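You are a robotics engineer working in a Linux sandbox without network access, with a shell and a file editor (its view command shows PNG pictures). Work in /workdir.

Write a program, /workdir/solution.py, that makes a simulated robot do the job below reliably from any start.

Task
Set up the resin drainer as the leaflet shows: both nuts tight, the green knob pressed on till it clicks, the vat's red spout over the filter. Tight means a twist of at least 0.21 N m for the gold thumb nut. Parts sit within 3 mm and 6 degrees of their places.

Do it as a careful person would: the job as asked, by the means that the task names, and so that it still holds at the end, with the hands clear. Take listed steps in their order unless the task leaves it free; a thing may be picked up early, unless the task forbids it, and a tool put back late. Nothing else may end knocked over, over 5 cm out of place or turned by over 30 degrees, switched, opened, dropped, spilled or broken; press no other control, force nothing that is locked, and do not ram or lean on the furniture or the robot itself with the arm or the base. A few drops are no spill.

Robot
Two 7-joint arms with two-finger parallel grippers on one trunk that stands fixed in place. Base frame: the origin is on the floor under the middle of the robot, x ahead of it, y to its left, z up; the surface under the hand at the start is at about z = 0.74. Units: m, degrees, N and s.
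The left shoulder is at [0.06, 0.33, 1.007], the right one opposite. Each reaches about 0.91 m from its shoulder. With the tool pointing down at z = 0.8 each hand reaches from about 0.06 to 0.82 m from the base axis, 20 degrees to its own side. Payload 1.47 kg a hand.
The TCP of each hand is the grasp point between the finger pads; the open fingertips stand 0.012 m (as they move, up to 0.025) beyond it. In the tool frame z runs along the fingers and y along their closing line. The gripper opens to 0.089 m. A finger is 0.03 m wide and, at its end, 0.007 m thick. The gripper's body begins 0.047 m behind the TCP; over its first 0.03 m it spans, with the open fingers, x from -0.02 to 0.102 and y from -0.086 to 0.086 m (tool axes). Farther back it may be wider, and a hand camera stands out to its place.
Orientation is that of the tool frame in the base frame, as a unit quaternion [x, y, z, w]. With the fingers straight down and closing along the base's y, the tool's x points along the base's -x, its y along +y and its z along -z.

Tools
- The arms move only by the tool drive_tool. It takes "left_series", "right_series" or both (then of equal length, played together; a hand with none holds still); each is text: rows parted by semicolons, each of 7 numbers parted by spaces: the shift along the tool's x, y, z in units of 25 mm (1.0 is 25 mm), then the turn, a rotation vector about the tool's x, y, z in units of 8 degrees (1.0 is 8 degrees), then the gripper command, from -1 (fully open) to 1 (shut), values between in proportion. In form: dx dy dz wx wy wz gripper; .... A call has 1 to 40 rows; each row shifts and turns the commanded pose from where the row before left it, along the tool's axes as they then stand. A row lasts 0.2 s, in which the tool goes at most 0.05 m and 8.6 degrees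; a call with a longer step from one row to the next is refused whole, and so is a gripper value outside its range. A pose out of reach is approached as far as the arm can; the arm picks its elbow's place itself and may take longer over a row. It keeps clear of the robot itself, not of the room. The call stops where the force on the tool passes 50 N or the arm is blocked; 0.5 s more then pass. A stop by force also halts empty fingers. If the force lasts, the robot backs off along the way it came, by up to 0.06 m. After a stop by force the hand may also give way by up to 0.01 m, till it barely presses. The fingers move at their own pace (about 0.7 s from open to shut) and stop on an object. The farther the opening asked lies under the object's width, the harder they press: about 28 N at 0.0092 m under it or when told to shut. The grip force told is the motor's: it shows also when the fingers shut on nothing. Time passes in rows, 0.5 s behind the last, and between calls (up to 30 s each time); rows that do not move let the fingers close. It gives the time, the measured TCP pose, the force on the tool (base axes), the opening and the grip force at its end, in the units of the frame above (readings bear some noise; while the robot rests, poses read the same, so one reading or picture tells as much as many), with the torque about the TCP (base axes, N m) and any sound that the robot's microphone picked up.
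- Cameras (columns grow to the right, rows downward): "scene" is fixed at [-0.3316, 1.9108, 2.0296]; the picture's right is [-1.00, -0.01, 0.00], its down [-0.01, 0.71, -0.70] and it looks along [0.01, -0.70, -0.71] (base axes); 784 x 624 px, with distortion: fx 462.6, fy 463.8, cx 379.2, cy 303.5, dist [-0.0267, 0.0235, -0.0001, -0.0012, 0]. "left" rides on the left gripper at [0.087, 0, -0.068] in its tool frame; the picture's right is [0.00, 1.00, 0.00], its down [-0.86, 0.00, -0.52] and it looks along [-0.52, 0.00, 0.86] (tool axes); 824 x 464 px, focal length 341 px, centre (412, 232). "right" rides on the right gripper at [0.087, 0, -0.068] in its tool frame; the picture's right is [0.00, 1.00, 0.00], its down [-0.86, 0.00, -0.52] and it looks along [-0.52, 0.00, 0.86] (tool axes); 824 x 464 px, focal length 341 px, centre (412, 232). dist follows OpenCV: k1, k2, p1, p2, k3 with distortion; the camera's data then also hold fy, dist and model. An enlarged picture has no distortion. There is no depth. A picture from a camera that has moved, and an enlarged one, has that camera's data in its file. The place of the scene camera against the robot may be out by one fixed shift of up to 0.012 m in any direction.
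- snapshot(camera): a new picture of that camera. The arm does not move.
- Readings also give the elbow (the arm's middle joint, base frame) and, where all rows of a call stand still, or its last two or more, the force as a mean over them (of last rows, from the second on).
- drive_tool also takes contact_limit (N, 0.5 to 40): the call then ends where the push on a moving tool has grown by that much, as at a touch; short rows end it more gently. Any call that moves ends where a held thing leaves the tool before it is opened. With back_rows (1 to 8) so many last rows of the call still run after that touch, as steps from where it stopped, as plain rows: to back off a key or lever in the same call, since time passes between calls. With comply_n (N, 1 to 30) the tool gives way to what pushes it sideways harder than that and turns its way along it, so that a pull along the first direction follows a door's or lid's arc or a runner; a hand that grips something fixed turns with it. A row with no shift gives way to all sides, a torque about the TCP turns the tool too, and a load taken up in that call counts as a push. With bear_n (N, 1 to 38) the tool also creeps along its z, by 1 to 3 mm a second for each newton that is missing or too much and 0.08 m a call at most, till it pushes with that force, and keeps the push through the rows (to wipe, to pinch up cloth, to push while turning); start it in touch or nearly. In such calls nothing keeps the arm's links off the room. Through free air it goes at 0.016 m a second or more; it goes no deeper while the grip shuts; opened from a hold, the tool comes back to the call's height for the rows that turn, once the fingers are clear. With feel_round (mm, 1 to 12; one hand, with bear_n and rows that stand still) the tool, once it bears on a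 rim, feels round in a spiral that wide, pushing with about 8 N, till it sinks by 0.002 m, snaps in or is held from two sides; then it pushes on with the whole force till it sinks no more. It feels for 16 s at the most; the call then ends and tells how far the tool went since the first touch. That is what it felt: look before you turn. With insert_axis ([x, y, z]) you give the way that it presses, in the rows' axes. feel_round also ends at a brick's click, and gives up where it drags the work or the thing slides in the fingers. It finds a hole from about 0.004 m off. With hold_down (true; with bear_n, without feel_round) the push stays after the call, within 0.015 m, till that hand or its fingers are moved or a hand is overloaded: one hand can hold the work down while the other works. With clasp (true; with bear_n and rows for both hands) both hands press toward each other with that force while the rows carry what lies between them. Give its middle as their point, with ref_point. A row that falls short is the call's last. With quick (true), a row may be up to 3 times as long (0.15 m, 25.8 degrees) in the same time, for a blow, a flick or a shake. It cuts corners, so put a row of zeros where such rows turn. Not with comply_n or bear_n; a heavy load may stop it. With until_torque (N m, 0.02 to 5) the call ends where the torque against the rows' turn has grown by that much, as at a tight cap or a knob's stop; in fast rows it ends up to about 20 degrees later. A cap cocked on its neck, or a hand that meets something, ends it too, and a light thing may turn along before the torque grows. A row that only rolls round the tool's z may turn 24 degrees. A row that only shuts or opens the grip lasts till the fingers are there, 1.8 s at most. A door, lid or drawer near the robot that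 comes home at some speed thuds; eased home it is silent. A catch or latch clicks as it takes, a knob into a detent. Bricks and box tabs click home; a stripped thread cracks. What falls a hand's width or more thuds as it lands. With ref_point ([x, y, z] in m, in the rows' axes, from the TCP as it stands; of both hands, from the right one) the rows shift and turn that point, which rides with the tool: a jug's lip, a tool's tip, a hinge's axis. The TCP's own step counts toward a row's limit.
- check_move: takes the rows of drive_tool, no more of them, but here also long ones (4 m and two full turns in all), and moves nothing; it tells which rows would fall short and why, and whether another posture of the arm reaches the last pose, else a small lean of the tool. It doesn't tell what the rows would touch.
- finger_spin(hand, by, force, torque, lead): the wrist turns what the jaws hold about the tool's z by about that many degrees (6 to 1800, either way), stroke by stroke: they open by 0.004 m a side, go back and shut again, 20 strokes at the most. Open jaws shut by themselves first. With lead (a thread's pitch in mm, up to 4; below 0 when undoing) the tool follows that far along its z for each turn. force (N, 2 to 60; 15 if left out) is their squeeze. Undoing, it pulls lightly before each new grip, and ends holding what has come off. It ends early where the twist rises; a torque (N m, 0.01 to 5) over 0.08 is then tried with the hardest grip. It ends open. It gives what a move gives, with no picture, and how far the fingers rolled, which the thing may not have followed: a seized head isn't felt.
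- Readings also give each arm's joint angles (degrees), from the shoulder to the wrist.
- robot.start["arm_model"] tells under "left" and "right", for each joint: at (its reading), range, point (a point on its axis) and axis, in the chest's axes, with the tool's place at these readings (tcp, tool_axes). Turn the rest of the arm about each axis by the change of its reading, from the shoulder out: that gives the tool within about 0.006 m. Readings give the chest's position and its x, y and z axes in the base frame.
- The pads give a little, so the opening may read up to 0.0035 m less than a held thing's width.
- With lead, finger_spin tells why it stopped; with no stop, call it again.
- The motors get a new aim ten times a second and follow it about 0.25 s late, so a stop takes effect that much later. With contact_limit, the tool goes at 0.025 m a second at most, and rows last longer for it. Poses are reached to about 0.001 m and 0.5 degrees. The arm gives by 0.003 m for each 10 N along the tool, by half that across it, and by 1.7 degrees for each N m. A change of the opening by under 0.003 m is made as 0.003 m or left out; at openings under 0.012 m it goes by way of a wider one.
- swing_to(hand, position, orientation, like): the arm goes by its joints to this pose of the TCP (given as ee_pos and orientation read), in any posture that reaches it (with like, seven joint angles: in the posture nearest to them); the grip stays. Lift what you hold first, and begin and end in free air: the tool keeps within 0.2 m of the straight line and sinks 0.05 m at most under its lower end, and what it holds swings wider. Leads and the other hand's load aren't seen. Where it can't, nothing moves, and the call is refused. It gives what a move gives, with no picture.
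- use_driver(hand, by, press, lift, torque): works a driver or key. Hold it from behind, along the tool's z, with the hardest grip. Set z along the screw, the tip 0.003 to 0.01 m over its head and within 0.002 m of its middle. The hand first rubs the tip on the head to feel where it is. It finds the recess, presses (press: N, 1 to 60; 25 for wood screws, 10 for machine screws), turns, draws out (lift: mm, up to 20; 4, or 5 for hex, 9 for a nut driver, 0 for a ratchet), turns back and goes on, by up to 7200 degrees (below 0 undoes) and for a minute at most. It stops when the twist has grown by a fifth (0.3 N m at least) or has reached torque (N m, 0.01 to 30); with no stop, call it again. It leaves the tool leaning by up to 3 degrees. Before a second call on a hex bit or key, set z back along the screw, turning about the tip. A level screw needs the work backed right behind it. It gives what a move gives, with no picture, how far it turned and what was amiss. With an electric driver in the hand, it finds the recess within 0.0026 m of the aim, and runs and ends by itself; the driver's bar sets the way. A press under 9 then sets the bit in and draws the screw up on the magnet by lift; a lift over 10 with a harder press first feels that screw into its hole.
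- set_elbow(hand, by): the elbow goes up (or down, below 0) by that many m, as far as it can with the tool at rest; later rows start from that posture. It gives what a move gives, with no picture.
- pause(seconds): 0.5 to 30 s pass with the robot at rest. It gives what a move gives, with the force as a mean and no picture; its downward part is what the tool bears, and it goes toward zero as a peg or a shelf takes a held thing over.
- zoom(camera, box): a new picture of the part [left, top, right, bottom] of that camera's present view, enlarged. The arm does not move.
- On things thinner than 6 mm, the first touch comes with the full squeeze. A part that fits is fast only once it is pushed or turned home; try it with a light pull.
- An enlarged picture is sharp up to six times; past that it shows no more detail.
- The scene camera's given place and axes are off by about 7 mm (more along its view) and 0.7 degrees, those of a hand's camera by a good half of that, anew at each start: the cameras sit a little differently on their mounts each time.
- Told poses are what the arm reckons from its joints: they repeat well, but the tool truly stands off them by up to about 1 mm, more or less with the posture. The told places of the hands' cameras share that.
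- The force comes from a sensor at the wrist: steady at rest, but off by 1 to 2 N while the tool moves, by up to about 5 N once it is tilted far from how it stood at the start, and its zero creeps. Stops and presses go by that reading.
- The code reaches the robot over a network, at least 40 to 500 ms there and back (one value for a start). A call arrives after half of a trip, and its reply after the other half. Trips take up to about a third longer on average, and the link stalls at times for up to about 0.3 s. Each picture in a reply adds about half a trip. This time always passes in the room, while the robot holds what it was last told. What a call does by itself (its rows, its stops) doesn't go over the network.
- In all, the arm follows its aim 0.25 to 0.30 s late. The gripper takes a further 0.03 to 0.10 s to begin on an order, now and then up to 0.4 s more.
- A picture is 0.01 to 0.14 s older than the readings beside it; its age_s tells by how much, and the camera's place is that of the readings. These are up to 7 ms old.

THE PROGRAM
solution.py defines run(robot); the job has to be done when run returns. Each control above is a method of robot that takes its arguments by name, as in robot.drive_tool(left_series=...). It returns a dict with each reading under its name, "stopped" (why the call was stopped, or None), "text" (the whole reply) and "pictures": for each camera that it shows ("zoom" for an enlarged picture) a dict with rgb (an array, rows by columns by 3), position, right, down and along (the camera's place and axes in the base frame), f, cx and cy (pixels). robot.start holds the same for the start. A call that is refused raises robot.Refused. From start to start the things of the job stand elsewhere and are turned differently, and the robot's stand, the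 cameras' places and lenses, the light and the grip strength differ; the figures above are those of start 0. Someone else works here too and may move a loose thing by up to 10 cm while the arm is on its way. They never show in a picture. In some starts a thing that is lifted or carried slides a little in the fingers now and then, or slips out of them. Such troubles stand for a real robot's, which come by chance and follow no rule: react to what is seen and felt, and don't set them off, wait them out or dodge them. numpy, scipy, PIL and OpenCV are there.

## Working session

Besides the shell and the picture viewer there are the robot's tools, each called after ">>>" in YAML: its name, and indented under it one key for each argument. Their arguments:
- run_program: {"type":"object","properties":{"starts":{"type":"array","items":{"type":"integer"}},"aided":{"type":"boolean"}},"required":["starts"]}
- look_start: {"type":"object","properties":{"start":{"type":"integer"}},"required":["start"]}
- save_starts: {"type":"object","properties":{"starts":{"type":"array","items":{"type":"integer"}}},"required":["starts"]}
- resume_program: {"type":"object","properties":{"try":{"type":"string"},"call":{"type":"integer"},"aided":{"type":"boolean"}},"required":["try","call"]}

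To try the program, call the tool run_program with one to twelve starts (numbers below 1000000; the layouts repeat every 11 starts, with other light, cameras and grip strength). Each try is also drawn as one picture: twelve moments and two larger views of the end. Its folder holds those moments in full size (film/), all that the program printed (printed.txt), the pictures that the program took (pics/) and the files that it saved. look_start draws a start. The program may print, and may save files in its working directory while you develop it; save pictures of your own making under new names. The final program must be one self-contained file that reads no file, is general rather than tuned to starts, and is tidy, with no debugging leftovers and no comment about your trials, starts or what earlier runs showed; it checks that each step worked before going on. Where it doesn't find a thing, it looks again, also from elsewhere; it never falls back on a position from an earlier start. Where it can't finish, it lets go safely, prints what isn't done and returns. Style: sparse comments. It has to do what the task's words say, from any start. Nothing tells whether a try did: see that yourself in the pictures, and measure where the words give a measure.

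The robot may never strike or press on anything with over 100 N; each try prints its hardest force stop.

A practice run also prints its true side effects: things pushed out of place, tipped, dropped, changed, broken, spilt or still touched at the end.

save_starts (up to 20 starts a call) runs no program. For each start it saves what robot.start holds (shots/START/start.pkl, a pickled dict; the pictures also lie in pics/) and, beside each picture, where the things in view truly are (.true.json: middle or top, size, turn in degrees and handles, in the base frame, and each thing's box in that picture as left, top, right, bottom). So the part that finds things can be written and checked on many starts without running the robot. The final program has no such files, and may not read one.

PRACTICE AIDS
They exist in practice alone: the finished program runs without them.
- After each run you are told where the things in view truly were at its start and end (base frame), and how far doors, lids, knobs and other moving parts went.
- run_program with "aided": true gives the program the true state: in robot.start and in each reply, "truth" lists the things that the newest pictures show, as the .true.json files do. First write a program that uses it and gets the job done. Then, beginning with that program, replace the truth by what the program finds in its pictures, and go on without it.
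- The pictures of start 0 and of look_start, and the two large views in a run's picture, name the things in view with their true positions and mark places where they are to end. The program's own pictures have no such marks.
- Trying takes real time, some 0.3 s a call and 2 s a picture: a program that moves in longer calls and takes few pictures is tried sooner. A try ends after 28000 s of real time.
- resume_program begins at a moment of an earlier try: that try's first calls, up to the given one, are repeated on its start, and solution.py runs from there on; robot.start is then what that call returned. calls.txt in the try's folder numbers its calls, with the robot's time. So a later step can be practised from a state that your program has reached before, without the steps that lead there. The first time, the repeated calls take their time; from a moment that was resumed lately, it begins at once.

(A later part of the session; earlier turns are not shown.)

>>> run_program:
  starts: [59,60,61,62,63,64]
  aided: true

```text
start 59: the program ran to its end; ended at 3283 s after 1972 calls; force stops 0; side effects: none; picture: runs/031_start59/film.png
truly, at the start (base frame, m): drainer base middle [0.55, 0.09, 0.761], turned -14.0 degrees; square post middle [0.673, 0.455, 0.837], turned -90.0 degrees; square post middle [0.673, 0.39, 0.837], turned -90.0 degrees; small brown bottle middle [0.916, 0.247, 0.79], turned 89.0 degrees; blue funnel middle [0.836, 0.396, 0.767], turned 145.0 degrees; pink filter middle [0.476, 0.292, 0.759], turned -96.0 degrees; yellow cradle middle [0.43, -0.165, 0.769], turned 71.0 degrees; small black vat middle [0.698, -0.252, 0.754], turned -13.0 degrees; orange scraper middle [0.598, 0.268, 0.808], turned -90.0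 degrees; red bottle top middle [0.752, 0.488, 0.749], turned 110.0 degrees; wooden spindle middle [0.67, -0.064, 0.812], turned -127.0 degrees; short paper roll middle [0.487, 0.486, 0.795], turned 174.0 degrees; gold thumb nut middle [0.681, -0.428, 0.747], turned -151.0 degrees; green knob middle [0.808, 0.24, 0.749], turned 12.0 degrees; wooden parts block middle [0.628, 0.365, 0.757], turned -90.0 degrees
truly, at the end (base frame, m): drainer base middle [0.55, 0.09, 0.761], turned -14.0 degrees; square post middle [0.649, 0.107, 0.845], turned -105.0 degrees; square post middle [0.47, 0.153, 0.846], turned 166.0 degrees; small brown bottle middle [0.541, 0.051, 0.804], turned 0.0 degrees; blue funnel middle [0.542, 0.051, 0.863], turned -123.0 degrees; pink filter middle [0.542, 0.05, 0.883], turned -155.0 degrees; yellow cradle middle [0.556, 0.116, 0.946], turned -15.0 degrees; small black vat middle [0.698, -0.252, 0.754], turned -13.0 degrees; orange scraper middle [0.427, 0.081, 0.816], turned -14.0 degrees; red bottle top middle [0.473, 0.052, 0.763], turned 7.0 degrees; short paper roll middle [0.637, 0.027, 0.825], turned 114.0 degrees; gold thumb nut middle [0.747, -0.44, 0.747], turned 163.0 degrees; gold thumb nut middle [0.41, -0.08, 0.747], turned -170.0 degrees; green knob middle [0.637, 0.027, 0.896], turned 13.0 degrees
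58 there is no free route for the right arm
72 the nut is nowhere to be seen; trying again
177 the nut is nowhere to be seen; trying again
326 the nut is nowhere to be seen; trying again
399 the vat is nowhere to be seen; trying again
411 there is no free route for the right arm
442 the vat is nowhere to be seen; trying again
458 there is no free route for the right arm
489 the vat is nowhere to be seen; trying again
540 the vat is nowhere to be seen; trying again
621 the cap has slipped out of the fingers; trying again
689 the scraper has slipped out of the fingers; trying again
808 the scraper is nowhere to be seen; trying again
1008 the spindle can't be taken as it lies; trying again
1033 there is no free route for the right arm
1098 the spindle has slipped out of the fingers; trying again
1163 the spindle is nowhere to be seen; trying again
1232 the spindle met something as it was set down; trying again
1454 the spindle does not go into its place; trying again
1743 the spindle does not go into its place; trying again
1752 the spindle met something as it was set down; trying again
1804 the spindle is not where it was; trying again
1861 the funnel has slipped out of the fingers; trying again
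1905 there is no free route for the right arm
2052 the fingers did not close properly on the funnel; trying again
2134 the fingers did not close properly on the funnel; trying again
2181 there is no free route for the right arm
2372 the funnel is nowhere to be seen; trying again
2674 the nut is not where it was; trying again
2694 there is no free route for the right arm
2734 the nut is nowhere to be seen; trying again
2758 there is no free route for the right arm
2794 the nut is nowhere to be seen; trying again
2818 there is no free route for the right arm
2850 the nut is nowhere to be seen; trying again
2917 the nut is nowhere to be seen; trying again
2975 the nut is nowhere to be seen; trying again
3001 there is no free route for the right arm
3044 the nut is not where it was; trying again
3057 the fingers did not close properly on the nut; trying again
3070 the fingers did not close properly on the nut; trying again
3082 the fingers did not close properly on the nut; trying again
3094 the fingers did not close properly on the nut; trying again
3107 the fingers did not close properly on the nut; trying again
3267 the nut does not go into its place; trying again
3283 Not done: cradle, nut1, nut2, vat

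start 60: the program ran to its end; ended at 1614 s after 861 calls; force stops 0; side effects: none; picture: runs/031_start60/film.png
truly, at the start (base frame, m): drainer base middle [0.653, 0.051, 0.761], turned -90.0 degrees; square post middle [0.684, 0.45, 0.837], turned -92.0 degrees; square post middle [0.682, 0.385, 0.837], turned -92.0 degrees; small brown bottle middle [0.492, 0.075, 0.79], turned -82.0 degrees; blue funnel middle [0.811, 0.188, 0.767], turned -51.0 degrees; pink filter middle [0.426, 0.189, 0.759], turned 1.0 degrees; yellow cradle middle [0.43, -0.144, 0.769], turned 177.0 degrees; small black vat middle [0.74, -0.198, 0.754], turned 0.0 degrees; orange scraper middle [0.602, 0.265, 0.808], turned -92.0 degrees; red bottle top middle [0.928, 0.384, 0.749], turned 24.0 degrees; wooden spindle middle [0.473, 0.378, 0.812], turned 60.0 degrees; short paper roll middle [0.616, 0.553, 0.795], turned 132.0 degrees; gold thumb nut middle [0.679, -0.374, 0.747], turned 7.0 degrees; gold thumb nut middle [0.632, -0.142, 0.747], turned 45.0 degrees; green knob middle [0.785, 0.332, 0.749], turned -14.0 degrees; wooden parts block middle [0.636, 0.362, 0.757], turned -92.0 degrees
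truly, at the end (base frame, m): drainer base middle [0.653, 0.051, 0.761], turned -90.0 degrees; square post middle [0.693, 0.143, 0.845], turned -92.0 degrees; square post middle [0.693, -0.04, 0.846], turned 89.0 degrees; small brown bottle middle [0.614, 0.051, 0.804], turned -64.0 degrees; blue funnel middle [0.614, 0.051, 0.863], turned -66.0 degrees; pink filter middle [0.614, 0.051, 0.883], turned 15.0 degrees; yellow cradle middle [0.679, 0.052, 0.945], turned -90.0 degrees; small black vat middle [0.685, 0.052, 0.966], turned -90.0 degrees; orange scraper middle [0.613, 0.172, 0.816], turned 90.0 degrees; red bottle top middle [0.597, 0.117, 0.763], turned 100.0 degrees; wooden spindle middle [0.613, -0.049, 0.825], turned -30.0 degrees; short paper roll middle [0.614, -0.049, 0.825], turned 42.0 degrees; gold thumb nut middle [0.693, -0.039, 0.932], turned 59.0 degrees; gold thumb nut middle [0.693, 0.143, 0.931], turned 6.0 degrees; green knob middle [0.613, -0.049, 0.896], turned -76.0 degrees
78 the post has slipped out of the fingers; trying again
205 the cap has slipped out of the fingers; trying again
236 the bottle is not where it was; trying again
300 the scraper has slipped out of the fingers; trying again
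503 the bottle has slipped out of the fingers; trying again
857 there is no free route for the right arm; trying again
998 there is no free route for the left arm; trying again
1614 The drainer is set up.

start 61: the program ran to its end; ended at 1303 s after 793 calls; force stops 0; side effects: none; picture: runs/031_start61/film.png
truly, at the start (base frame, m): drainer base middle [0.671, 0.059, 0.761], turned -94.0 degrees; square post middle [0.673, 0.455, 0.837], turned -90.0 degrees; square post middle [0.673, 0.39, 0.837], turned -90.0 degrees; small brown bottle middle [0.913, 0.184, 0.79], turned -34.0 degrees; blue funnel middle [0.739, 0.495, 0.767], turned 87.0 degrees; pink filter middle [0.412, 0.246, 0.759], turned -161.0 degrees; yellow cradle middle [0.481, -0.26, 0.769], turned -118.0 degrees; small black vat middle [0.671, -0.199, 0.754], turned 1.0 degrees; orange scraper middle [0.598, 0.268, 0.808], turned -90.0 degrees; red bottle top middle [0.596, 0.579, 0.749], turned -169.0 degrees; wooden spindle middle [0.484, 0.424, 0.812], turned 38.0 degrees; short paper roll middle [0.897, 0.376, 0.795], turned -68.0 degrees; gold thumb nut middle [0.658, -0.456, 0.747], turned 143.0 degrees; gold thumb nut middle [0.751, -0.182, 0.747], turned -175.0 degrees; green knob middle [0.491, 0.187, 0.749], turned -15.0 degrees; wooden parts block middle [0.628, 0.365, 0.757], turned -90.0 degrees
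truly, at the end (base frame, m): drainer base middle [0.671, 0.059, 0.761], turned -94.0 degrees; square post middle [0.717, 0.148, 0.845], turned -96.0 degrees; square post middle [0.705, -0.036, 0.846], turned 174.0 degrees; small brown bottle middle [0.632, 0.062, 0.804], turned -53.0 degrees; blue funnel middle [0.631, 0.061, 0.863], turned 23.0 degrees; pink filter middle [0.631, 0.061, 0.883], turned -180.0 degrees; yellow cradle middle [0.697, 0.058, 0.945], turned -94.0 degrees; small black vat middle [0.704, 0.058, 0.966], turned -94.0 degrees; orange scraper middle [0.639, 0.18, 0.816], turned -94.0 degrees; red bottle top middle [0.62, 0.128, 0.763], turned 142.0 degrees; wooden spindle middle [0.625, -0.038, 0.825], turned 20.0 degrees; short paper roll middle [0.626, -0.039, 0.825], turned -90.0 degrees; gold thumb nut middle [0.717, 0.148, 0.931], turned -137.0 degrees; gold thumb nut middle [0.705, -0.036, 0.931], turned -150.0 degrees; green knob middle [0.625, -0.038, 0.896], turned 25.0 degrees
233 the roll has slipped out of the fingers; trying again
371 the post has slipped out of the fingers; trying again
1188 the vat has slipped out of the fingers; trying again
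1302 The drainer is set up.

start 62: the program ran to its end; ended at 1706 s after 1001 calls; force stops 0; side effects: none; picture: runs/031_start62/film.png
truly, at the start (base frame, m): drainer base middle [0.566, -0.056, 0.761], turned -28.0 degrees; square post middle [0.561, 0.359, 0.837], turned -88.0 degrees; square post middle [0.564, 0.294, 0.837], turned -88.0 degrees; small brown bottle middle [0.843, 0.414, 0.79], turned 58.0 degrees; blue funnel middle [0.39, 0.286, 0.759], turned 34.0 degrees; pink filter middle [0.676, 0.449, 0.759], turned -72.0 degrees; yellow cradle middle [0.426, -0.337, 0.769], turned -158.0 degrees; small black vat middle [0.7, -0.292, 0.754], turned -12.0 degrees; orange scraper middle [0.494, 0.168, 0.808], turned -88.0 degrees; red bottle top middle [0.682, 0.368, 0.749], turned -71.0 degrees; wooden spindle middle [0.927, 0.329, 0.812], turned 158.0 degrees; short paper roll middle [0.734, 0.18, 0.795], turned 133.0 degrees; gold thumb nut middle [0.597, -0.549, 0.747], turned 103.0 degrees; gold thumb nut middle [0.676, -0.471, 0.747], turned -102.0 degrees; leaflet middle [0.894, -0.318, 0.873], turned -87.0 degrees
truly, at the end (base frame, m): drainer base middle [0.566, -0.056, 0.761], turned -28.0 degrees; square post middle [0.561, 0.359, 0.837], turned -87.0 degrees; square post middle [0.564, 0.294, 0.837], turned -87.0 degrees; small brown bottle middle [0.547, -0.091, 0.804], turned 72.0 degrees; blue funnel middle [0.547, -0.091, 0.863], turned -118.0 degrees; pink filter middle [0.547, -0.091, 0.883], turned -161.0 degrees; yellow cradle middle [0.426, -0.337, 0.769], turned -158.0 degrees; small black vat middle [0.7, -0.295, 0.754], turned -11.0 degrees; orange scraper middle [0.442, -0.034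, 0.816], turned -28.0 degrees; red bottle top middle [0.482, -0.073, 0.763], turned -129.0 degrees; wooden spindle middle [0.635, -0.138, 0.826], turned -11.0 degrees; short paper roll middle [0.635, -0.137, 0.825], turned -103.0 degrees; gold thumb nut middle [0.676, -0.471, 0.747], turned -102.0 degrees; green knob middle [0.871, -0.051, 0.749], turned 116.0 degrees
65 there is no free route for the right arm
291 the scraper has slipped out of the fingers; trying again
371 the scraper is nowhere to be seen; trying again
423 the scraper can't be taken as it lies; trying again
478 the scraper can't be taken as it lies; trying again
582 the scraper can't be taken as it lies; trying again
766 the spindle has slipped out of the fingers; trying again
813 there is no free route for the right arm
852 the spindle is nowhere to be seen; trying again
924 the cap is not where it was; trying again
1048 the roll has slipped out of the fingers; trying again
1092 there is no free route for the right arm
1203 the roll met something as it was set down; trying again
1385 the roll does not go into its place; trying again
1541 the knob is not where it was; trying again
1541 the knob can't be taken as it lies; trying again
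1572 the knob can't be taken as it lies; trying again
1589 the knob can't be taken as it lies; trying again
1606 the knob can't be taken as it lies; trying again
1624 the knob can't be taken as it lies; trying again
1642 the knob can't be taken as it lies; trying again
1659 the knob can't be taken as it lies; trying again
1676 the knob can't be taken as it lies; trying again
1696 the knob can't be taken as it lies; trying again
1706 Not done: knob, post1, post2, cradle, nut1, nut2, vat

start 63: the program ran to its end; ended at 1262 s after 719 calls; force stops 0; side effects: none; picture: runs/031_start63/film.png
truly, at the start (base frame, m): drainer base middle [0.518, -0.156, 0.761], turned -175.0 degrees; square post middle [0.701, 0.208, 0.837], turned -97.0 degrees; square post middle [0.694, 0.143, 0.837], turned -97.0 degrees; small brown bottle middle [0.49, 0.197, 0.79], turned -87.0 degrees; blue funnel middle [0.507, 0.107, 0.767], turned 168.0 degrees; pink filter middle [0.649, 0.392, 0.759], turned -12.0 degrees; yellow cradle middle [0.526, -0.465, 0.769], turned -104.0 degrees; small black vat middle [0.71, -0.376, 0.754], turned -4.0 degrees; orange scraper middle [0.605, 0.03, 0.808], turned -97.0 degrees; red bottle top middle [0.918, 0.275, 0.749], turned -114.0 degrees; wooden spindle middle [0.809, 0.028, 0.812], turned 58.0 degrees; short paper roll middle [0.9, 0.094, 0.795], turned -128.0 degrees; gold thumb nut middle [0.652, -0.558, 0.747], turned -114.0 degrees; gold thumb nut middle [0.667, -0.493, 0.747], turned -150.0 degrees; green knob middle [0.735, -0.137, 0.749], turned -5.0 degrees
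truly, at the end (base frame, m): drainer base middle [0.518, -0.156, 0.761], turned -175.0 degrees; square post middle [0.614, -0.189, 0.845], turned -85.0 degrees; square post middle [0.43, -0.205, 0.845], turned 95.0 degrees; small brown bottle middle [0.514, -0.116, 0.804], turned -157.0 degrees; blue funnel middle [0.515, -0.116, 0.863], turned 128.0 degrees; pink filter middle [0.516, -0.116, 0.883], turned -54.0 degrees; yellow cradle middle [0.526, -0.465, 0.769], turned -104.0 degrees; small black vat middle [0.71, -0.376, 0.754], turned -4.0 degrees; orange scraper middle [0.634, -0.107, 0.816], turned -175.0 degrees; red bottle top middle [0.579, -0.095, 0.763], turned 96.0 degrees; wooden spindle middle [0.415, -0.125, 0.825], turned -13.0 degrees; short paper roll middle [0.416, -0.125, 0.825], turned 162.0 degrees; gold thumb nut middle [0.652, -0.558, 0.747], turned -114.0 degrees; gold thumb nut middle [0.667, -0.493, 0.747], turned -150.0 degrees; green knob middle [0.415, -0.125, 0.896], turned 14.0 degrees
54 the cap is not where it was; trying again
139 the cap has slipped out of the fingers; trying again
197 the cap can't be taken as it lies; trying again
338 the cap is not where it was; trying again
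645 the post has slipped out of the fingers; trying again
759 the filter has slipped out of the fingers; trying again
919 there is no free route for the right arm; trying again
1104 the post does not go into its place; trying again
1254 there is no free route for the left arm; trying again
1258 there is no free route for the left arm; trying again
1262 there is no free route for the left arm; trying again
1262 there is no free route for the left arm; trying again
1262 there is no free route for the left arm; trying again
1262 there is no free route for the left arm; trying again
1262 there is no free route for the left arm; trying again
1262 there is no free route for the left arm; trying again
1262 there is no free route for the left arm; trying again
1262 there is no free route for the left arm; trying again
1262 there is no free route for the left arm; trying again
1262 there is no free route for the left arm; trying again
1262 there is no free route for the left arm; trying again
1262 there is no free route for the left arm
1262 Not done: cradle, nut1, nut2, vat

start 64: the program ran to its end; ended at 328 s after 197 calls; force stops 0; side effects: none; picture: runs/031_start64/film.png
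truly, at the start (base frame, m): drainer base middle [0.467, -0.081, 0.761], turned -15.0 degrees; square post middle [0.69, 0.281, 0.837], turned -81.0 degrees; square post middle [0.699, 0.217, 0.837], turned -81.0 degrees; small brown bottle middle [0.693, -0.062, 0.79], turned -166.0 degrees; blue funnel middle [0.728, 0.358, 0.767], turned -107.0 degrees; pink filter middle [0.478, 0.262, 0.759], turned -49.0 degrees; yellow cradle middle [0.427, -0.365, 0.769], turned -148.0 degrees; small black vat middle [0.702, -0.391, 0.754], turned -14.0 degrees; orange scraper middle [0.644, 0.084, 0.808], turned -81.0 degrees; red bottle top middle [0.495, 0.132, 0.749], turned 94.0 degrees; wooden spindle middle [0.769, -0.007, 0.812], turned -22.0 degrees; short paper roll middle [0.831, 0.334, 0.795], turned -174.0 degrees; gold thumb nut middle [0.651, -0.245, 0.747], turned -28.0 degrees; gold thumb nut middle [0.589, -0.616, 0.747], turned 64.0 degrees; green knob middle [0.818, 0.101, 0.749], turned 89.0 degrees; wooden parts block middle [0.659, 0.185, 0.757], turned -81.0 degrees
truly, at the end (base frame, m): drainer base middle [0.467, -0.081, 0.761], turned -15.0 degrees; square post middle [0.69, 0.281, 0.837], turned -81.0 degrees; square post middle [0.699, 0.217, 0.837], turned -81.0 degrees; small brown bottle middle [0.695, -0.06, 0.79], turned -165.0 degrees; blue funnel middle [0.728, 0.358, 0.767], turned -107.0 degrees; pink filter middle [0.478, 0.262, 0.759], turned -49.0 degrees; yellow cradle middle [0.427, -0.365, 0.769], turned -148.0 degrees; small black vat middle [0.702, -0.391, 0.754], turned -14.0 degrees; orange scraper middle [0.649, -0.056, 0.75], turned 24.0 degrees; red bottle top middle [0.389, -0.118, 0.763], turned 79.0 degrees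; wooden spindle middle [0.769, -0.007, 0.812], turned -22.0 degrees; short paper roll middle [0.831, 0.334, 0.795], turned -174.0 degrees; gold thumb nut middle [0.651, -0.245, 0.747], turned -28.0 degrees; gold thumb nut middle [0.589, -0.616, 0.747], turned 64.0 degrees; green knob middle [0.818, 0.101, 0.749], turned 89.0 degrees
88 the scraper has slipped out of the fingers; trying again
132 the scraper can't be taken as it lies; trying again
156 the scraper can't be taken as it lies; trying again
180 the scraper can't be taken as it lies; trying again
204 the scraper can't be taken as it lies; trying again
224 the scraper can't be taken as it lies; trying again
250 the scraper can't be taken as it lies; trying again
274 the scraper can't be taken as it lies; trying again
294 the scraper can't be taken as it lies; trying again
320 the scraper can't be taken as it lies; trying again
328 Not done: scraper, bottle, spindle, funnel, roll, filter, knob, post1, post2, cradle, nut1, nut2, vat
```

```bash
cd /workdir && cat dev/lg.py && python3 dev/lg.py 031_59 0 560 | cut -c1-260 | head -90
```

```text
import sys,re
# brief view of a log: lg.py FILE [from to] ; -a all lines
a=[x for x in sys.argv[1:] if x[0]!='-']; full='-a' in sys.argv
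lo,hi=(float(a[1]),float(a[2])) if len(a)>2 else (0,1e9)
f=a[0] if a[0].endswith('txt') else f'/workdir/runs/{a[0].replace("_","_start")}/log.txt'
for l in open(f):
    l=l.rstrip()
    try: t=float(l[:6])
    except: print(l); continue
    if not lo<=t<=hi: continue
    l=re.sub(r' +',' ',l); l=re.sub(r'STOP stopped in row (\d+) \(\w+ hand\): (the force on the tool changed|the torque).*?(HEARD|$)',r'STOP\1 \3',l); l=l.replace("{'contact_limit': ",'{').replace(' tilt 0.0/0','').replace(', ',' ').replace(' q ',' ')
    if '-m' not in sys.argv: l=re.sub(r' M \[.*?\]','',l)
    if full: print(l[:190]); continue
    show=any(k in l for k in ('PRINT','< lower','< confirm','< tighten','HEARD','> fetch','< wrench','> search','real ','GONE','faint','SLID','felt','FLIP','NOROUTE','< find'))
    m=re.search(r'(refit|held) v\d+ (\w+) (\w+ )?\[([-\d. ]*)\]',l)
    if m:
        s=[float(x) for x in m[4].split()]
        T=re.search(r'T\[(.*?)\]',l); T=max(abs(float(x)) for x in T[1].split()) if T else 0
        if m[1]=='refit' and (m[3]!='True ' or s[0]<0.5): show=True
        if m[1]=='held':
            d=max(abs(float(x)) for x in re.search(r' d\[(.*?)\]',l)[1].split())
            show=d>1.5
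        if T>3.2 and '-t' in sys.argv: show=True
    if '< find' in l and t<40 and '-f' not in sys.argv: show=False
    if show: print(l[:170])
 20.3 > search ==== nut1
 57.9 NOROUTE right [[2.0 -46.0 -10.0 121.0 -7.0 104.0 31.0] [-100.0 -70.0 48.0 106.0 42.0 132.0 136.0]] [37.65 40. ] [[0.26982334720909174 -0.3995979293958293 1.15966427
 57.9 PRINT there is no free route for the right arm
 72.5 < find nut1 0.66 [0.97 0.69 0.75] on None [0.66 0.59 0.61 0] [3s]
 72.5 < find nut1 0.00 [3s]
 72.5 PRINT the nut is nowhere to be seen; trying again
 72.5 > search ==== nut1
 106.2 < find nut1 0.73 [ 0.69 -0.43 0.75] on None [0.73 0.67 0.63 0.36] [4s]
 124.1 < find nut1 0.76 [ 0.68 -0.43 0.76] on None ASKEW [0.58 0.57 0.71 0.84] T[-3.6 0.9 9.1] tilt 1.5/0 [3s]
 124.1 > search ==== nut2
 159.4 < find nut2 0.68 [ 0.75 -0.44 0.75] on None [0.68 0.7 0.55 0] [3s]
 177.2 < find nut2 0.00 [2s]
 177.2 PRINT the nut is nowhere to be seen; trying again
 177.2 > search ==== nut2
 210.5 < find nut2 0.62 [ 0.41 -0.2 0.75] on None [0.53 0.53 0.65 0] [3s]
 228.9 < find nut2 0.78 [ 0.41 -0.2 0.75] on None [0 0.65 0.82 0.75] T[-274.5 223.7 0.2] tilt 180.0/0 [2s]
 228.9 PRINT SHOVE nut2 [ 406.51 -204.29 747.25]
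 228.9 PRINT to [ 406.51 -204.29 747.25]
 228.9 > search ==== nut2
 248.3 < find nut2 0.70 [ 0.4 -0.2 0.75] on None [0.47 0.73 0.82 0.75] T[-277.1 223.2 6.8] tilt 90.0/0 [2s]
 268.5 < find nut2 0.00 [2s]
 299.3 < find nut2 0.65 [ 0.4 -0.2 0.75] on None [0.63 0.54 0.71 0.7] [8s]
 325.8 < find nut2 0.00 [2s]
 325.8 PRINT the nut is nowhere to be seen; trying again
 325.8 > search ==== nut2
 334.3 < find nut2 0.72 [ 0.4 -0.2 0.75] on None [0.56 0.75 0.68 0] T[-279.5 225.1 6.8] tilt 90.0/0
 343.0 < find nut2 0.72 [ 0.4 -0.2 0.76] on None ASKEW [0 0.63 0.92 0.8] T[-276.8 224.2 8.4] tilt 107.4/0 [2s]
 343.0 > search ==== vat
 382.9 < find vat 0.56 [ 0.7 -0.25 0.75] on None [0.56 0.51 0.49] T[ 5.8 4.9 -0.1] yaw 0.2 [5s]
 398.8 < find vat 0.00 [4s]
 398.8 PRINT the vat is nowhere to be seen; trying again
 398.8 > search ==== vat
 410.8 NOROUTE right [[1.0 -46.0 -9.0 121.0 -7.0 104.0 4.0] [-101.0 -81.0 43.0 102.0 47.0 139.0 108.0]] [37.66 40. ] [[0.2700670744901382 -0.3995017092229886 1.1592699339
 410.8 PRINT there is no free route for the right arm
 426.8 < find vat 0.64 [ 0.69 -0.26 0.75] on None [0.64 0.49 0.41] T[-4.1 -4.8 -0.2] yaw 0.5 [5s]
 441.8 < find vat 0.00 [4s]
 441.8 PRINT the vat is nowhere to be seen; trying again
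 441.8 > search ==== vat
 458.1 NOROUTE right [[0.0 -46.0 -9.0 121.0 -7.0 104.0 43.0] [-110.0 -67.0 55.0 94.0 50.0 133.0 143.0]] [37.63 40. ] [[0.2698817019260761 -0.3999825864837523 1.1607089250
 458.1 PRINT there is no free route for the right arm
 474.4 < find vat 0.66 [ 0.7 -0.25 0.75] on None [0.66 0.51 0.26] T[-1.9 -2.5 -0.1] yaw -1.7 [5s]
 489.1 < find vat 0.00 [4s]
 489.1 PRINT the vat is nowhere to be seen; trying again
 489.1 > search ==== vat
 525.8 < find vat 0.65 [ 0.7 -0.25 0.75] on None [0.65 0.51 0.28] T[ 2.3 5.9 -0.1] yaw 0.4 [4s]
 539.8 < find vat 0.00 [4s]
 539.8 PRINT the vat is nowhere to be seen; trying again
 539.8 > search ==== vat
```

```bash
cd /workdir && cat src/j_world.py
```

```text
# ---------------------------------------------------------------- what stands where

SEARCH_ORDER = ("leaflet", "cradle", "base", "block", "vat", "post1", "post2", "scraper", "funnel", "knob", "cap",
                "filter", "spindle", "roll", "bottle", "nut1", "nut2")
STEADY, REVERSIBLE = ("cap", "knob", "nut", "vat"), ("cap", "knob", "nut", "post", "spindle")
ASKEW = 0.08
IN_BLOCK = {"post": [mm(*at, 6) for at in BLOCK_HOLES], "scraper": [mm(104, -26, 6)]}


class World:
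    """poses: the things that are not in a hand. on: what carries them. lost: where a missing thing last was.

    fallen: the kinds of part that were dropped. askew: whether a part leans or lies on something.
    unsure: whether a thing may lie the other way round."""

    def __init__(self):
        self.poses, self.on, self.lost, self.unsure, self.askew = {}, {}, {}, {}, {}
        self.placed, self.fallen = set(), set()
        self.low, self.high = np.array([0.22, -0.55]), np.array([1.015, 0.5])

    def room(self):
        """The bench, the walls behind and beside it, and space for what is not found yet."""
        solids = [box(840, 1700, 700, 740, (620, 0)), box(100, 2000, 0, 2000, (self.high[0] * 1000 + 50, 0)),
                  box(2000, 100, 0, 2000, (600, self.low[1] * 1000 - 50))]
        if "leaflet" not in self.poses:
            solids.append(box(300, 800, 700, 1020, (900, -400)))
        if not self.poses:
            solids.append(box(820, 1500, 700, 950, (620, 0)))
        return solids + [(pose @ at, size) for name, pose in self.lost.items() if pose is not None
                         for at, size in part(name).solids]

    def bodies(self, *without):
        return [(part(name).mesh, pose) for name, pose in self.poses.items() if name not in without]

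    def loose(self):
        return [name for name in self.poses if name in SEATS and name not in self.placed]

    def seat(self, name):
        parent = SEATS[name].parent
        return (self.poses[parent] if parent in self.placed or parent == "base" else self.seat(parent)) @ SEATS[name].at

    def entry(self, name):
        """The pose to lower a part to, so that it meets the mouth of its seat."""
        seat, depth = self.seat(name), SEATS[name].depth
        if name == "vat":
            return seat @ mm(0, 3.5)
        if name == "cradle":
            a, b = (apply(self.poses[post], STUD[None])[0] for post in ("post1", "post2"))
            return shift(*(a + b)[:2] / 2, seat[2, 3]) @ rot_z(np.degrees(np.arctan2(*(b - a)[1::-1])))
        if kind(name) == "nut":
            return shift(*apply(self.poses["post" + name[-1]], STUD[None])[0, :2], seat[2, 3] + THREAD)
        return shift(*(seat @ shift(0, 0, depth))[:2, 3], seat[2, 3]) @ rot_z(heading(self.poses["base"]))

    def under(self, name):
        """What a part rests on, from the base up."""
        if name == "base":
            return []
        posts = ["post1", "post2"] if name == "cradle" else ["post" + name[-1]] if kind(name) == "nut" else []
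        return self.under(SEATS[name].parent)[:1 if kind(name) in ("nut", "vat") else 3] + [SEATS[name].parent] + posts

    def sits(self, name):
        off = inverse(self.seat(name)) @ self.poses[name]
        highest, steepest = 0.0035 + THREAD * (kind(name) == "nut"), 2.4 if kind(name) == "post" else 6
        return np.linalg.norm(off[:2, 3]) < 0.005 and -0.004 < off[2, 3] < highest and lean(off) < steepest

    def move(self, name, pose):
        change = pose @ inverse(self.poses[name])
        for rider in [rider for rider, carrier in self.on.items() if carrier == name]:
            self.move(rider, change @ self.poses[rider])
        self.poses[name] = pose

    def take(self, name):
        for table in (self.on, self.unsure, self.askew):
            table.pop(name, None)
        self.placed.discard(name)
        return self.poses.pop(name, None)

    def lose(self, name, pose):
        for rider in [rider for rider, carrier in self.on.items() if carrier == name]:
            self.lose(rider, self.poses[rider])
        self.take(name)
        self.lost[name] = pose

    def drop(self, name, pose):
        self.lose(name, pose)
        self.fallen.add(kind(name))

    def swap(self, a, b):
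        for table in (self.poses, self.on, self.lost, self.unsure, self.askew):
            table.update({{a: b, b: a}[name]: table.pop(name) for name in {a, b} if name in table})

    def measure_bench(self, views):
        green = cv2.morphologyEx((Ballot(views, ("bench",), {}).level(BENCH) > 0.3).astype(np.uint8),
                                 cv2.MORPH_OPEN, np.ones((3, 3), np.uint8))
        labels, stats = cv2.connectedComponentsWithStats(green)[1:3]
        top = labels == 1 + stats[1:, cv2.CC_STAT_AREA].argmax()
        rows, columns = np.flatnonzero(top.sum(1) > 30), np.flatnonzero(top.sum(0) > 30)
        self.low, self.high = (CORNER + np.array([rows[k], columns[k]]) * CELL for k in (0, -1))

    def judge(self, guess, views):
        """How well the fitted thing explains the pictures: about 1 if it is there, under 0.5 if not."""
        others = self.bodies(guess.name)
        own, bench, seen = tint(guess.name, guess.pose, views, others)
        if kind(guess.name) == "post":
            return (guess.support() + 0.2 - bench * (0.2 if lean(guess.pose) > 10 else 0.1)) * min(1.0, seen / 16)
        score = (guess.support() + 0.2) * min(1.0, 0.3 + 1.4 * own) * (1 - bench) * min(1.0, seen / 12)
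        return score * (0.75 + 0.25 * spout_shows(guess.pose, views, others)) if guess.name == "vat" else score

    def overlaps(self, name, pose, among):
        balls = skin_balls(name, pose)[:, None]
        return any((Obstacle(part(known).solids, self.poses[known]).gaps(balls) < -0.005).mean() > 0.1 for known in among)

    def borne(self, name, pose):
        """Whether the part, lying so, would rest on the bench or touch a known thing."""
        balls = skin_balls(name, pose)[None]
        gaps = [Obstacle(part(known).solids, at).gaps(balls)[0] for known, at in self.poses.items()]
        return span(name, pose)[0] > BENCH - 0.002 and min(span(name, pose)[0] - BENCH, *gaps) < 0.006

    def taken(self, name, pose):
        return any(kind(known) == kind(name) and apart(at, pose) < 0.015 for known, at in self.poses.items())

    def guesses(self, name, views, near, anyhow):
        """Groups of places to try a thing at, the likeliest first: (what would carry it, handicap, guesses)."""
        thing, last = part(name), self.lost.get(name)
        parent = SEATS[name].parent if name in SEATS else None
        if last is not None and (parent in self.placed or parent == "base" and parent in self.poses):
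            seats = shift(0, 0, np.linspace(0, THREAD, 3 if kind(name) == "nut" else 1)) @ self.seat(name)
            yield parent, 0.0, [Guess(name, seat, (2, 2, 2, 1.5, 1.5, 2), seat) for seat in seats]
        if kind(name) in IN_BLOCK and "block" in self.poses:
            places = [self.poses["block"] @ turn @ at for turn in rot_z([0, 180]) for at in IN_BLOCK[kind(name)]]
            yield "block", 0.0, [Guess(name, pose, (1.5, 1.5, 0, 1.5, 1.5, 2), pose) for pose in places]
        cells = CORNER + np.stack(np.mgrid[:CELLS[0], :CELLS[1]], -1) * CELL
        allowed = ((cells > self.low) & (cells < self.high - 0.01)).all(2)
        if near is not None:
            allowed &= np.linalg.norm(cells - near[:2], axis=2) < 0.16
        ballot, slack = Ballot(views, thing.colours, self.poses, kind(name) == "post"), max(6, 90 * thing.mesh.radius)
        for k, rest in enumerate(thing.rests):
            places = [pose for score, pose in ballot.candidates(name, rest, allowed, 8) if score > 0.07]
            if last is not None and np.allclose(last[2], (shift(0, 0, BENCH) @ rest)[2], atol=0.001):
                places.insert(0, last)
            if name == "vat" or kind(name) == "post" and k == 0:
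                places = [pose @ rot_z(turn) for pose in places[:4] for turn in ((0, 180) if name == "vat" else (0, 22, 45, 67))]
            handicap = 0.03 if anyhow or kind(name) in self.fallen else 0.3 if kind(name) in STEADY else 0.06
            yield None, handicap * (k > 0), [Guess(name, pose, (slack, slack, 0, 0, 0, 4), shift(*middle(name, pose)))
                                             for pose in places if not self.overlaps(name, pose, self.poses)]
        if anyhow and parent and allowed.any():
            yield None, ASKEW, self.tumble(name, views, ballot.tumbles(name, cells[allowed], 10) + [last] * (last is not None))

    def tumble(self, name, views, places):
        """A guess for a part that may lie anyhow, if any: the best fit from the places and from poses round the best."""
        mesh, rng, found = part(name).mesh, np.random.default_rng(0), []
        arms = [np.linalg.norm(np.cross(mesh.points - mesh.middle, axis), axis=1).max() for axis in (X, Y, Z)]
        slack = np.concatenate([[3, 3, 3], np.degrees(0.003 / np.array(arms))])
        twins = [known for known in self.poses if kind(known) == kind(name)]
        places = places + [flipped(name, pose) for pose in places if kind(name) in REVERSIBLE]
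        for count in range(len(places) + 30):
            if count < len(places):
                guess = Guess(name, places[count], slack, places[count] @ shift(*mesh.middle))
            elif found and found[0][0] < 1.05:
                guess = Guess(name, found[0][1], slack, found[0][1] @ shift(*mesh.middle))
                guess.nudge(rng.normal(size=6) * rng.uniform(0.5, 2.5))
                guess.moved[:] = 0
            else:
                break
            pose = fit(guess, views, self.bodies(), 0.004).pose
            if self.borne(name, pose) and not self.overlaps(name, pose, twins):
                found = sorted(found + [(self.judge(guess, views), pose)], key=lambda entry: -entry[0])
        return [Guess(name, pose, slack / 2, pose @ shift(*mesh.middle)) for _, pose in found[:1]]

    def find(self, name, views, near=None, enough=0.6, anyhow=False):
        """Look for a thing anywhere on the bench, or round near; with anyhow, also askew. Notes its pose if found."""
        self.take(name)
        best, found, others = enough, None, self.bodies()
        tumbled = anyhow or kind(name) in self.fallen
        for carrier, handicap, group in self.guesses(name, views, near, anyhow):
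            for guess in group:
                if best < 0.97 or anyhow:
                    score = self.judge(fit(guess, views, others, 0.004), views) - handicap
                    if name == "spindle" and carrier and "roll" in self.lost:
                        cover = fit(Guess("roll", self.seat("roll"), SEATS["roll"].play), views, others)
                        if self.judge(cover, views) > max(score, 0.85):
                            score, guess.pose = self.judge(cover, views) + 0.1, self.seat(name)
                    if score > best and not (carrier and self.taken(name, guess.pose)):
                        best, found = score, (guess.pose, carrier, handicap == ASKEW)
            if best > (0.97 if tumbled else 0.85) and not anyhow:
                break
        if not found:
            return 0.0
        self.poses[name], self.on[name], self.askew[name] = found
        self.lost.pop(name, None)
        self.unsure[name] = (tumbled or lean(found[0]) > 10) and kind(name) in REVERSIBLE and not self.on[name]
        self.turn_round(name, views)
        if self.on[name] not in (None, "block") and self.sits(name):
            self.placed.add(name)
        return best

    def turn_round(self, name, views):
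        """Check which way round a part lies that has tumbled. Tells whether it was taken the wrong way."""
        pose = self.poses[name]
        if not self.unsure.get(name) or span(name, flipped(name, pose))[0] < BENCH - 0.003:
            return False
        same, turned = (fit(Guess(name, at, (3, 3, 0, 0, 0, 2), shift(*middle(name, at))), views, self.bodies(name))
                        for at in (pose, flipped(name, pose)))
        if turned.evidence() > same.evidence() + 4:
            self.poses[name] = turned.pose
        return self.poses[name] is not pose

    def follow(self, name, views, keep=False):
        """Find a thing anew that may have left its place, and tell whether it has.

        With keep, it stays where it was unless it is seen better elsewhere."""
        old, carrier = self.poses[name], self.on.get(name)
        stays = Guess(name, old, (0, 0, 0, 0, 0, 0))
        stays.trace(views, self.bodies(name))
        score = self.judge(stays, views)
        if self.find(name, views, middle(name, old), max(0.8, score + 0.05)):
            new, self.poses[name] = self.poses[name], old
            moved = not alike_within(name, old, new, 0.006)
            self.move(name, new if moved else old)
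            return moved
        if keep or score > 0.75:
            self.poses[name], self.on[name] = old, carrier
            return False
        self.lose(name, old)
        return True

    def refit(self, name, views, slack=None):
        """Fit a known thing anew. Tells how well it fits: 0 if it is not there, None if too little of it shows."""
        pose, others = self.poses[name], self.bodies(name)
        if name in self.placed:
            pose = pose if slack or kind(name) in ("nut", "knob") else self.seat(name)
            guess = Guess(name, pose, slack or SEATS[name].play, pose)
        elif self.on.get(name) == "block":
            guess = Guess(name, pose, slack or (1, 1, 0, 1, 1, 1.5), pose)
        else:
            turn = min(4.0, 0.15 / part(name).mesh.radius)
            guess = Guess(name, pose, slack or (2.5, 2.5, 0, 0, 0, turn), shift(*middle(name, pose)))
        fit(guess, views, others)
        own, bench, seen = tint(name, guess.pose, views, others)
        if sum(len(outline.local) for outline in guess.outlines) < 25:
            return None
        support = guess.support()
        coloured = seen < 8 or kind(name) == "post" or (bench < 0.35 and (own > 0.25 or support > 0.7))
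        if support < 0.33 or not coloured:
            return 0.0
        if support > 0.5 or name not in self.placed:
            self.move(name, guess.pose)
        return support

    def gone(self, name, views):
        """Whether neither its colour nor its outline shows where the thing should be."""
        pose, others = self.poses[name], self.bodies(name)
        own, bench, seen = tint(name, pose, views, others)
        if seen < 15 or not (own < 0.1 if name in BRIGHT else kind(name) != "post" and bench > 0.5):
            return False
        return bench > 0.7 or fit(Guess(name, pose, (0.7, 0.7, 0.3, 0, 0, 0)), views, others).support() < 0.6

    @staticmethod
    def finger_guess(views):
        """The open fingers, which stand out where the brightest of several pictures is taken."""
        first, brightest = views[0], np.max([view.rgb for view in views], axis=(0, 3))
        dark = np.percentile(brightest[380:], 15)
        flat = np.clip((brightest - dark) * 2 + 120, 120, 220).astype(np.uint8)
        view = View(dict(first.picture, rgb=np.dstack([flat] * 3)), first.lens, first.tool, WIDEST, first.arm[:0])
        view.screens = []
        for slack in (6, 3, 0.5):
            guess = fit(Guess("fingers", view.tool, (slack, slack, slack, 0, 0, 0), view.tool), [view], [], 0.003)
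            view.lens.mount = inverse(view.told) @ view.tool @ inverse(guess.pose) @ view.camera
        guess = Guess("fingers", view.tool, (0.15, 0.15, 0.15, 0, 0, 0), view.tool)
        guess.trace([view], [])
        return guess

    def calibrate(self, views, fingers, names):
        """Fit a camera's mount to its own fingers and to the things that it saw from several sides."""
        guesses = [Guess(name, self.poses[name], (4, 4, 0, 0, 0, 2)) for name in names]
        for reaches in ((0.005, 0.004, 0.003), (0.002, 0.002, 0.0015)):
            for guess in guesses:
                guess.trace(views, self.bodies(guess.name))
            settle(guesses + [fingers], reaches, [views[0].lens])

    def survey(self, views):
        groups = [[view for view in views if view.lens is lens] for lens in {view.lens: 0 for view in views}]
        fingers = [self.finger_guess(group) for group in groups]
        self.measure_bench(views)
        for names, enough in ((SEARCH_ORDER[:5], 0.3), (SEARCH_ORDER, 0.6)):
            for name in names:
                self.find(name, views, enough=0.3 if name == "leaflet" else enough)
            for group, guess in zip(groups, fingers):
                self.calibrate(group, guess, [name for name in SEARCH_ORDER[1:5] if name in self.poses])
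        self.lost = {name: None for name in SEARCH_ORDER[1:] if name not in self.poses}
        for name in self.loose():
            if lean(self.poses[name]) > 10:
                self.lose(name, self.poses[name])
```

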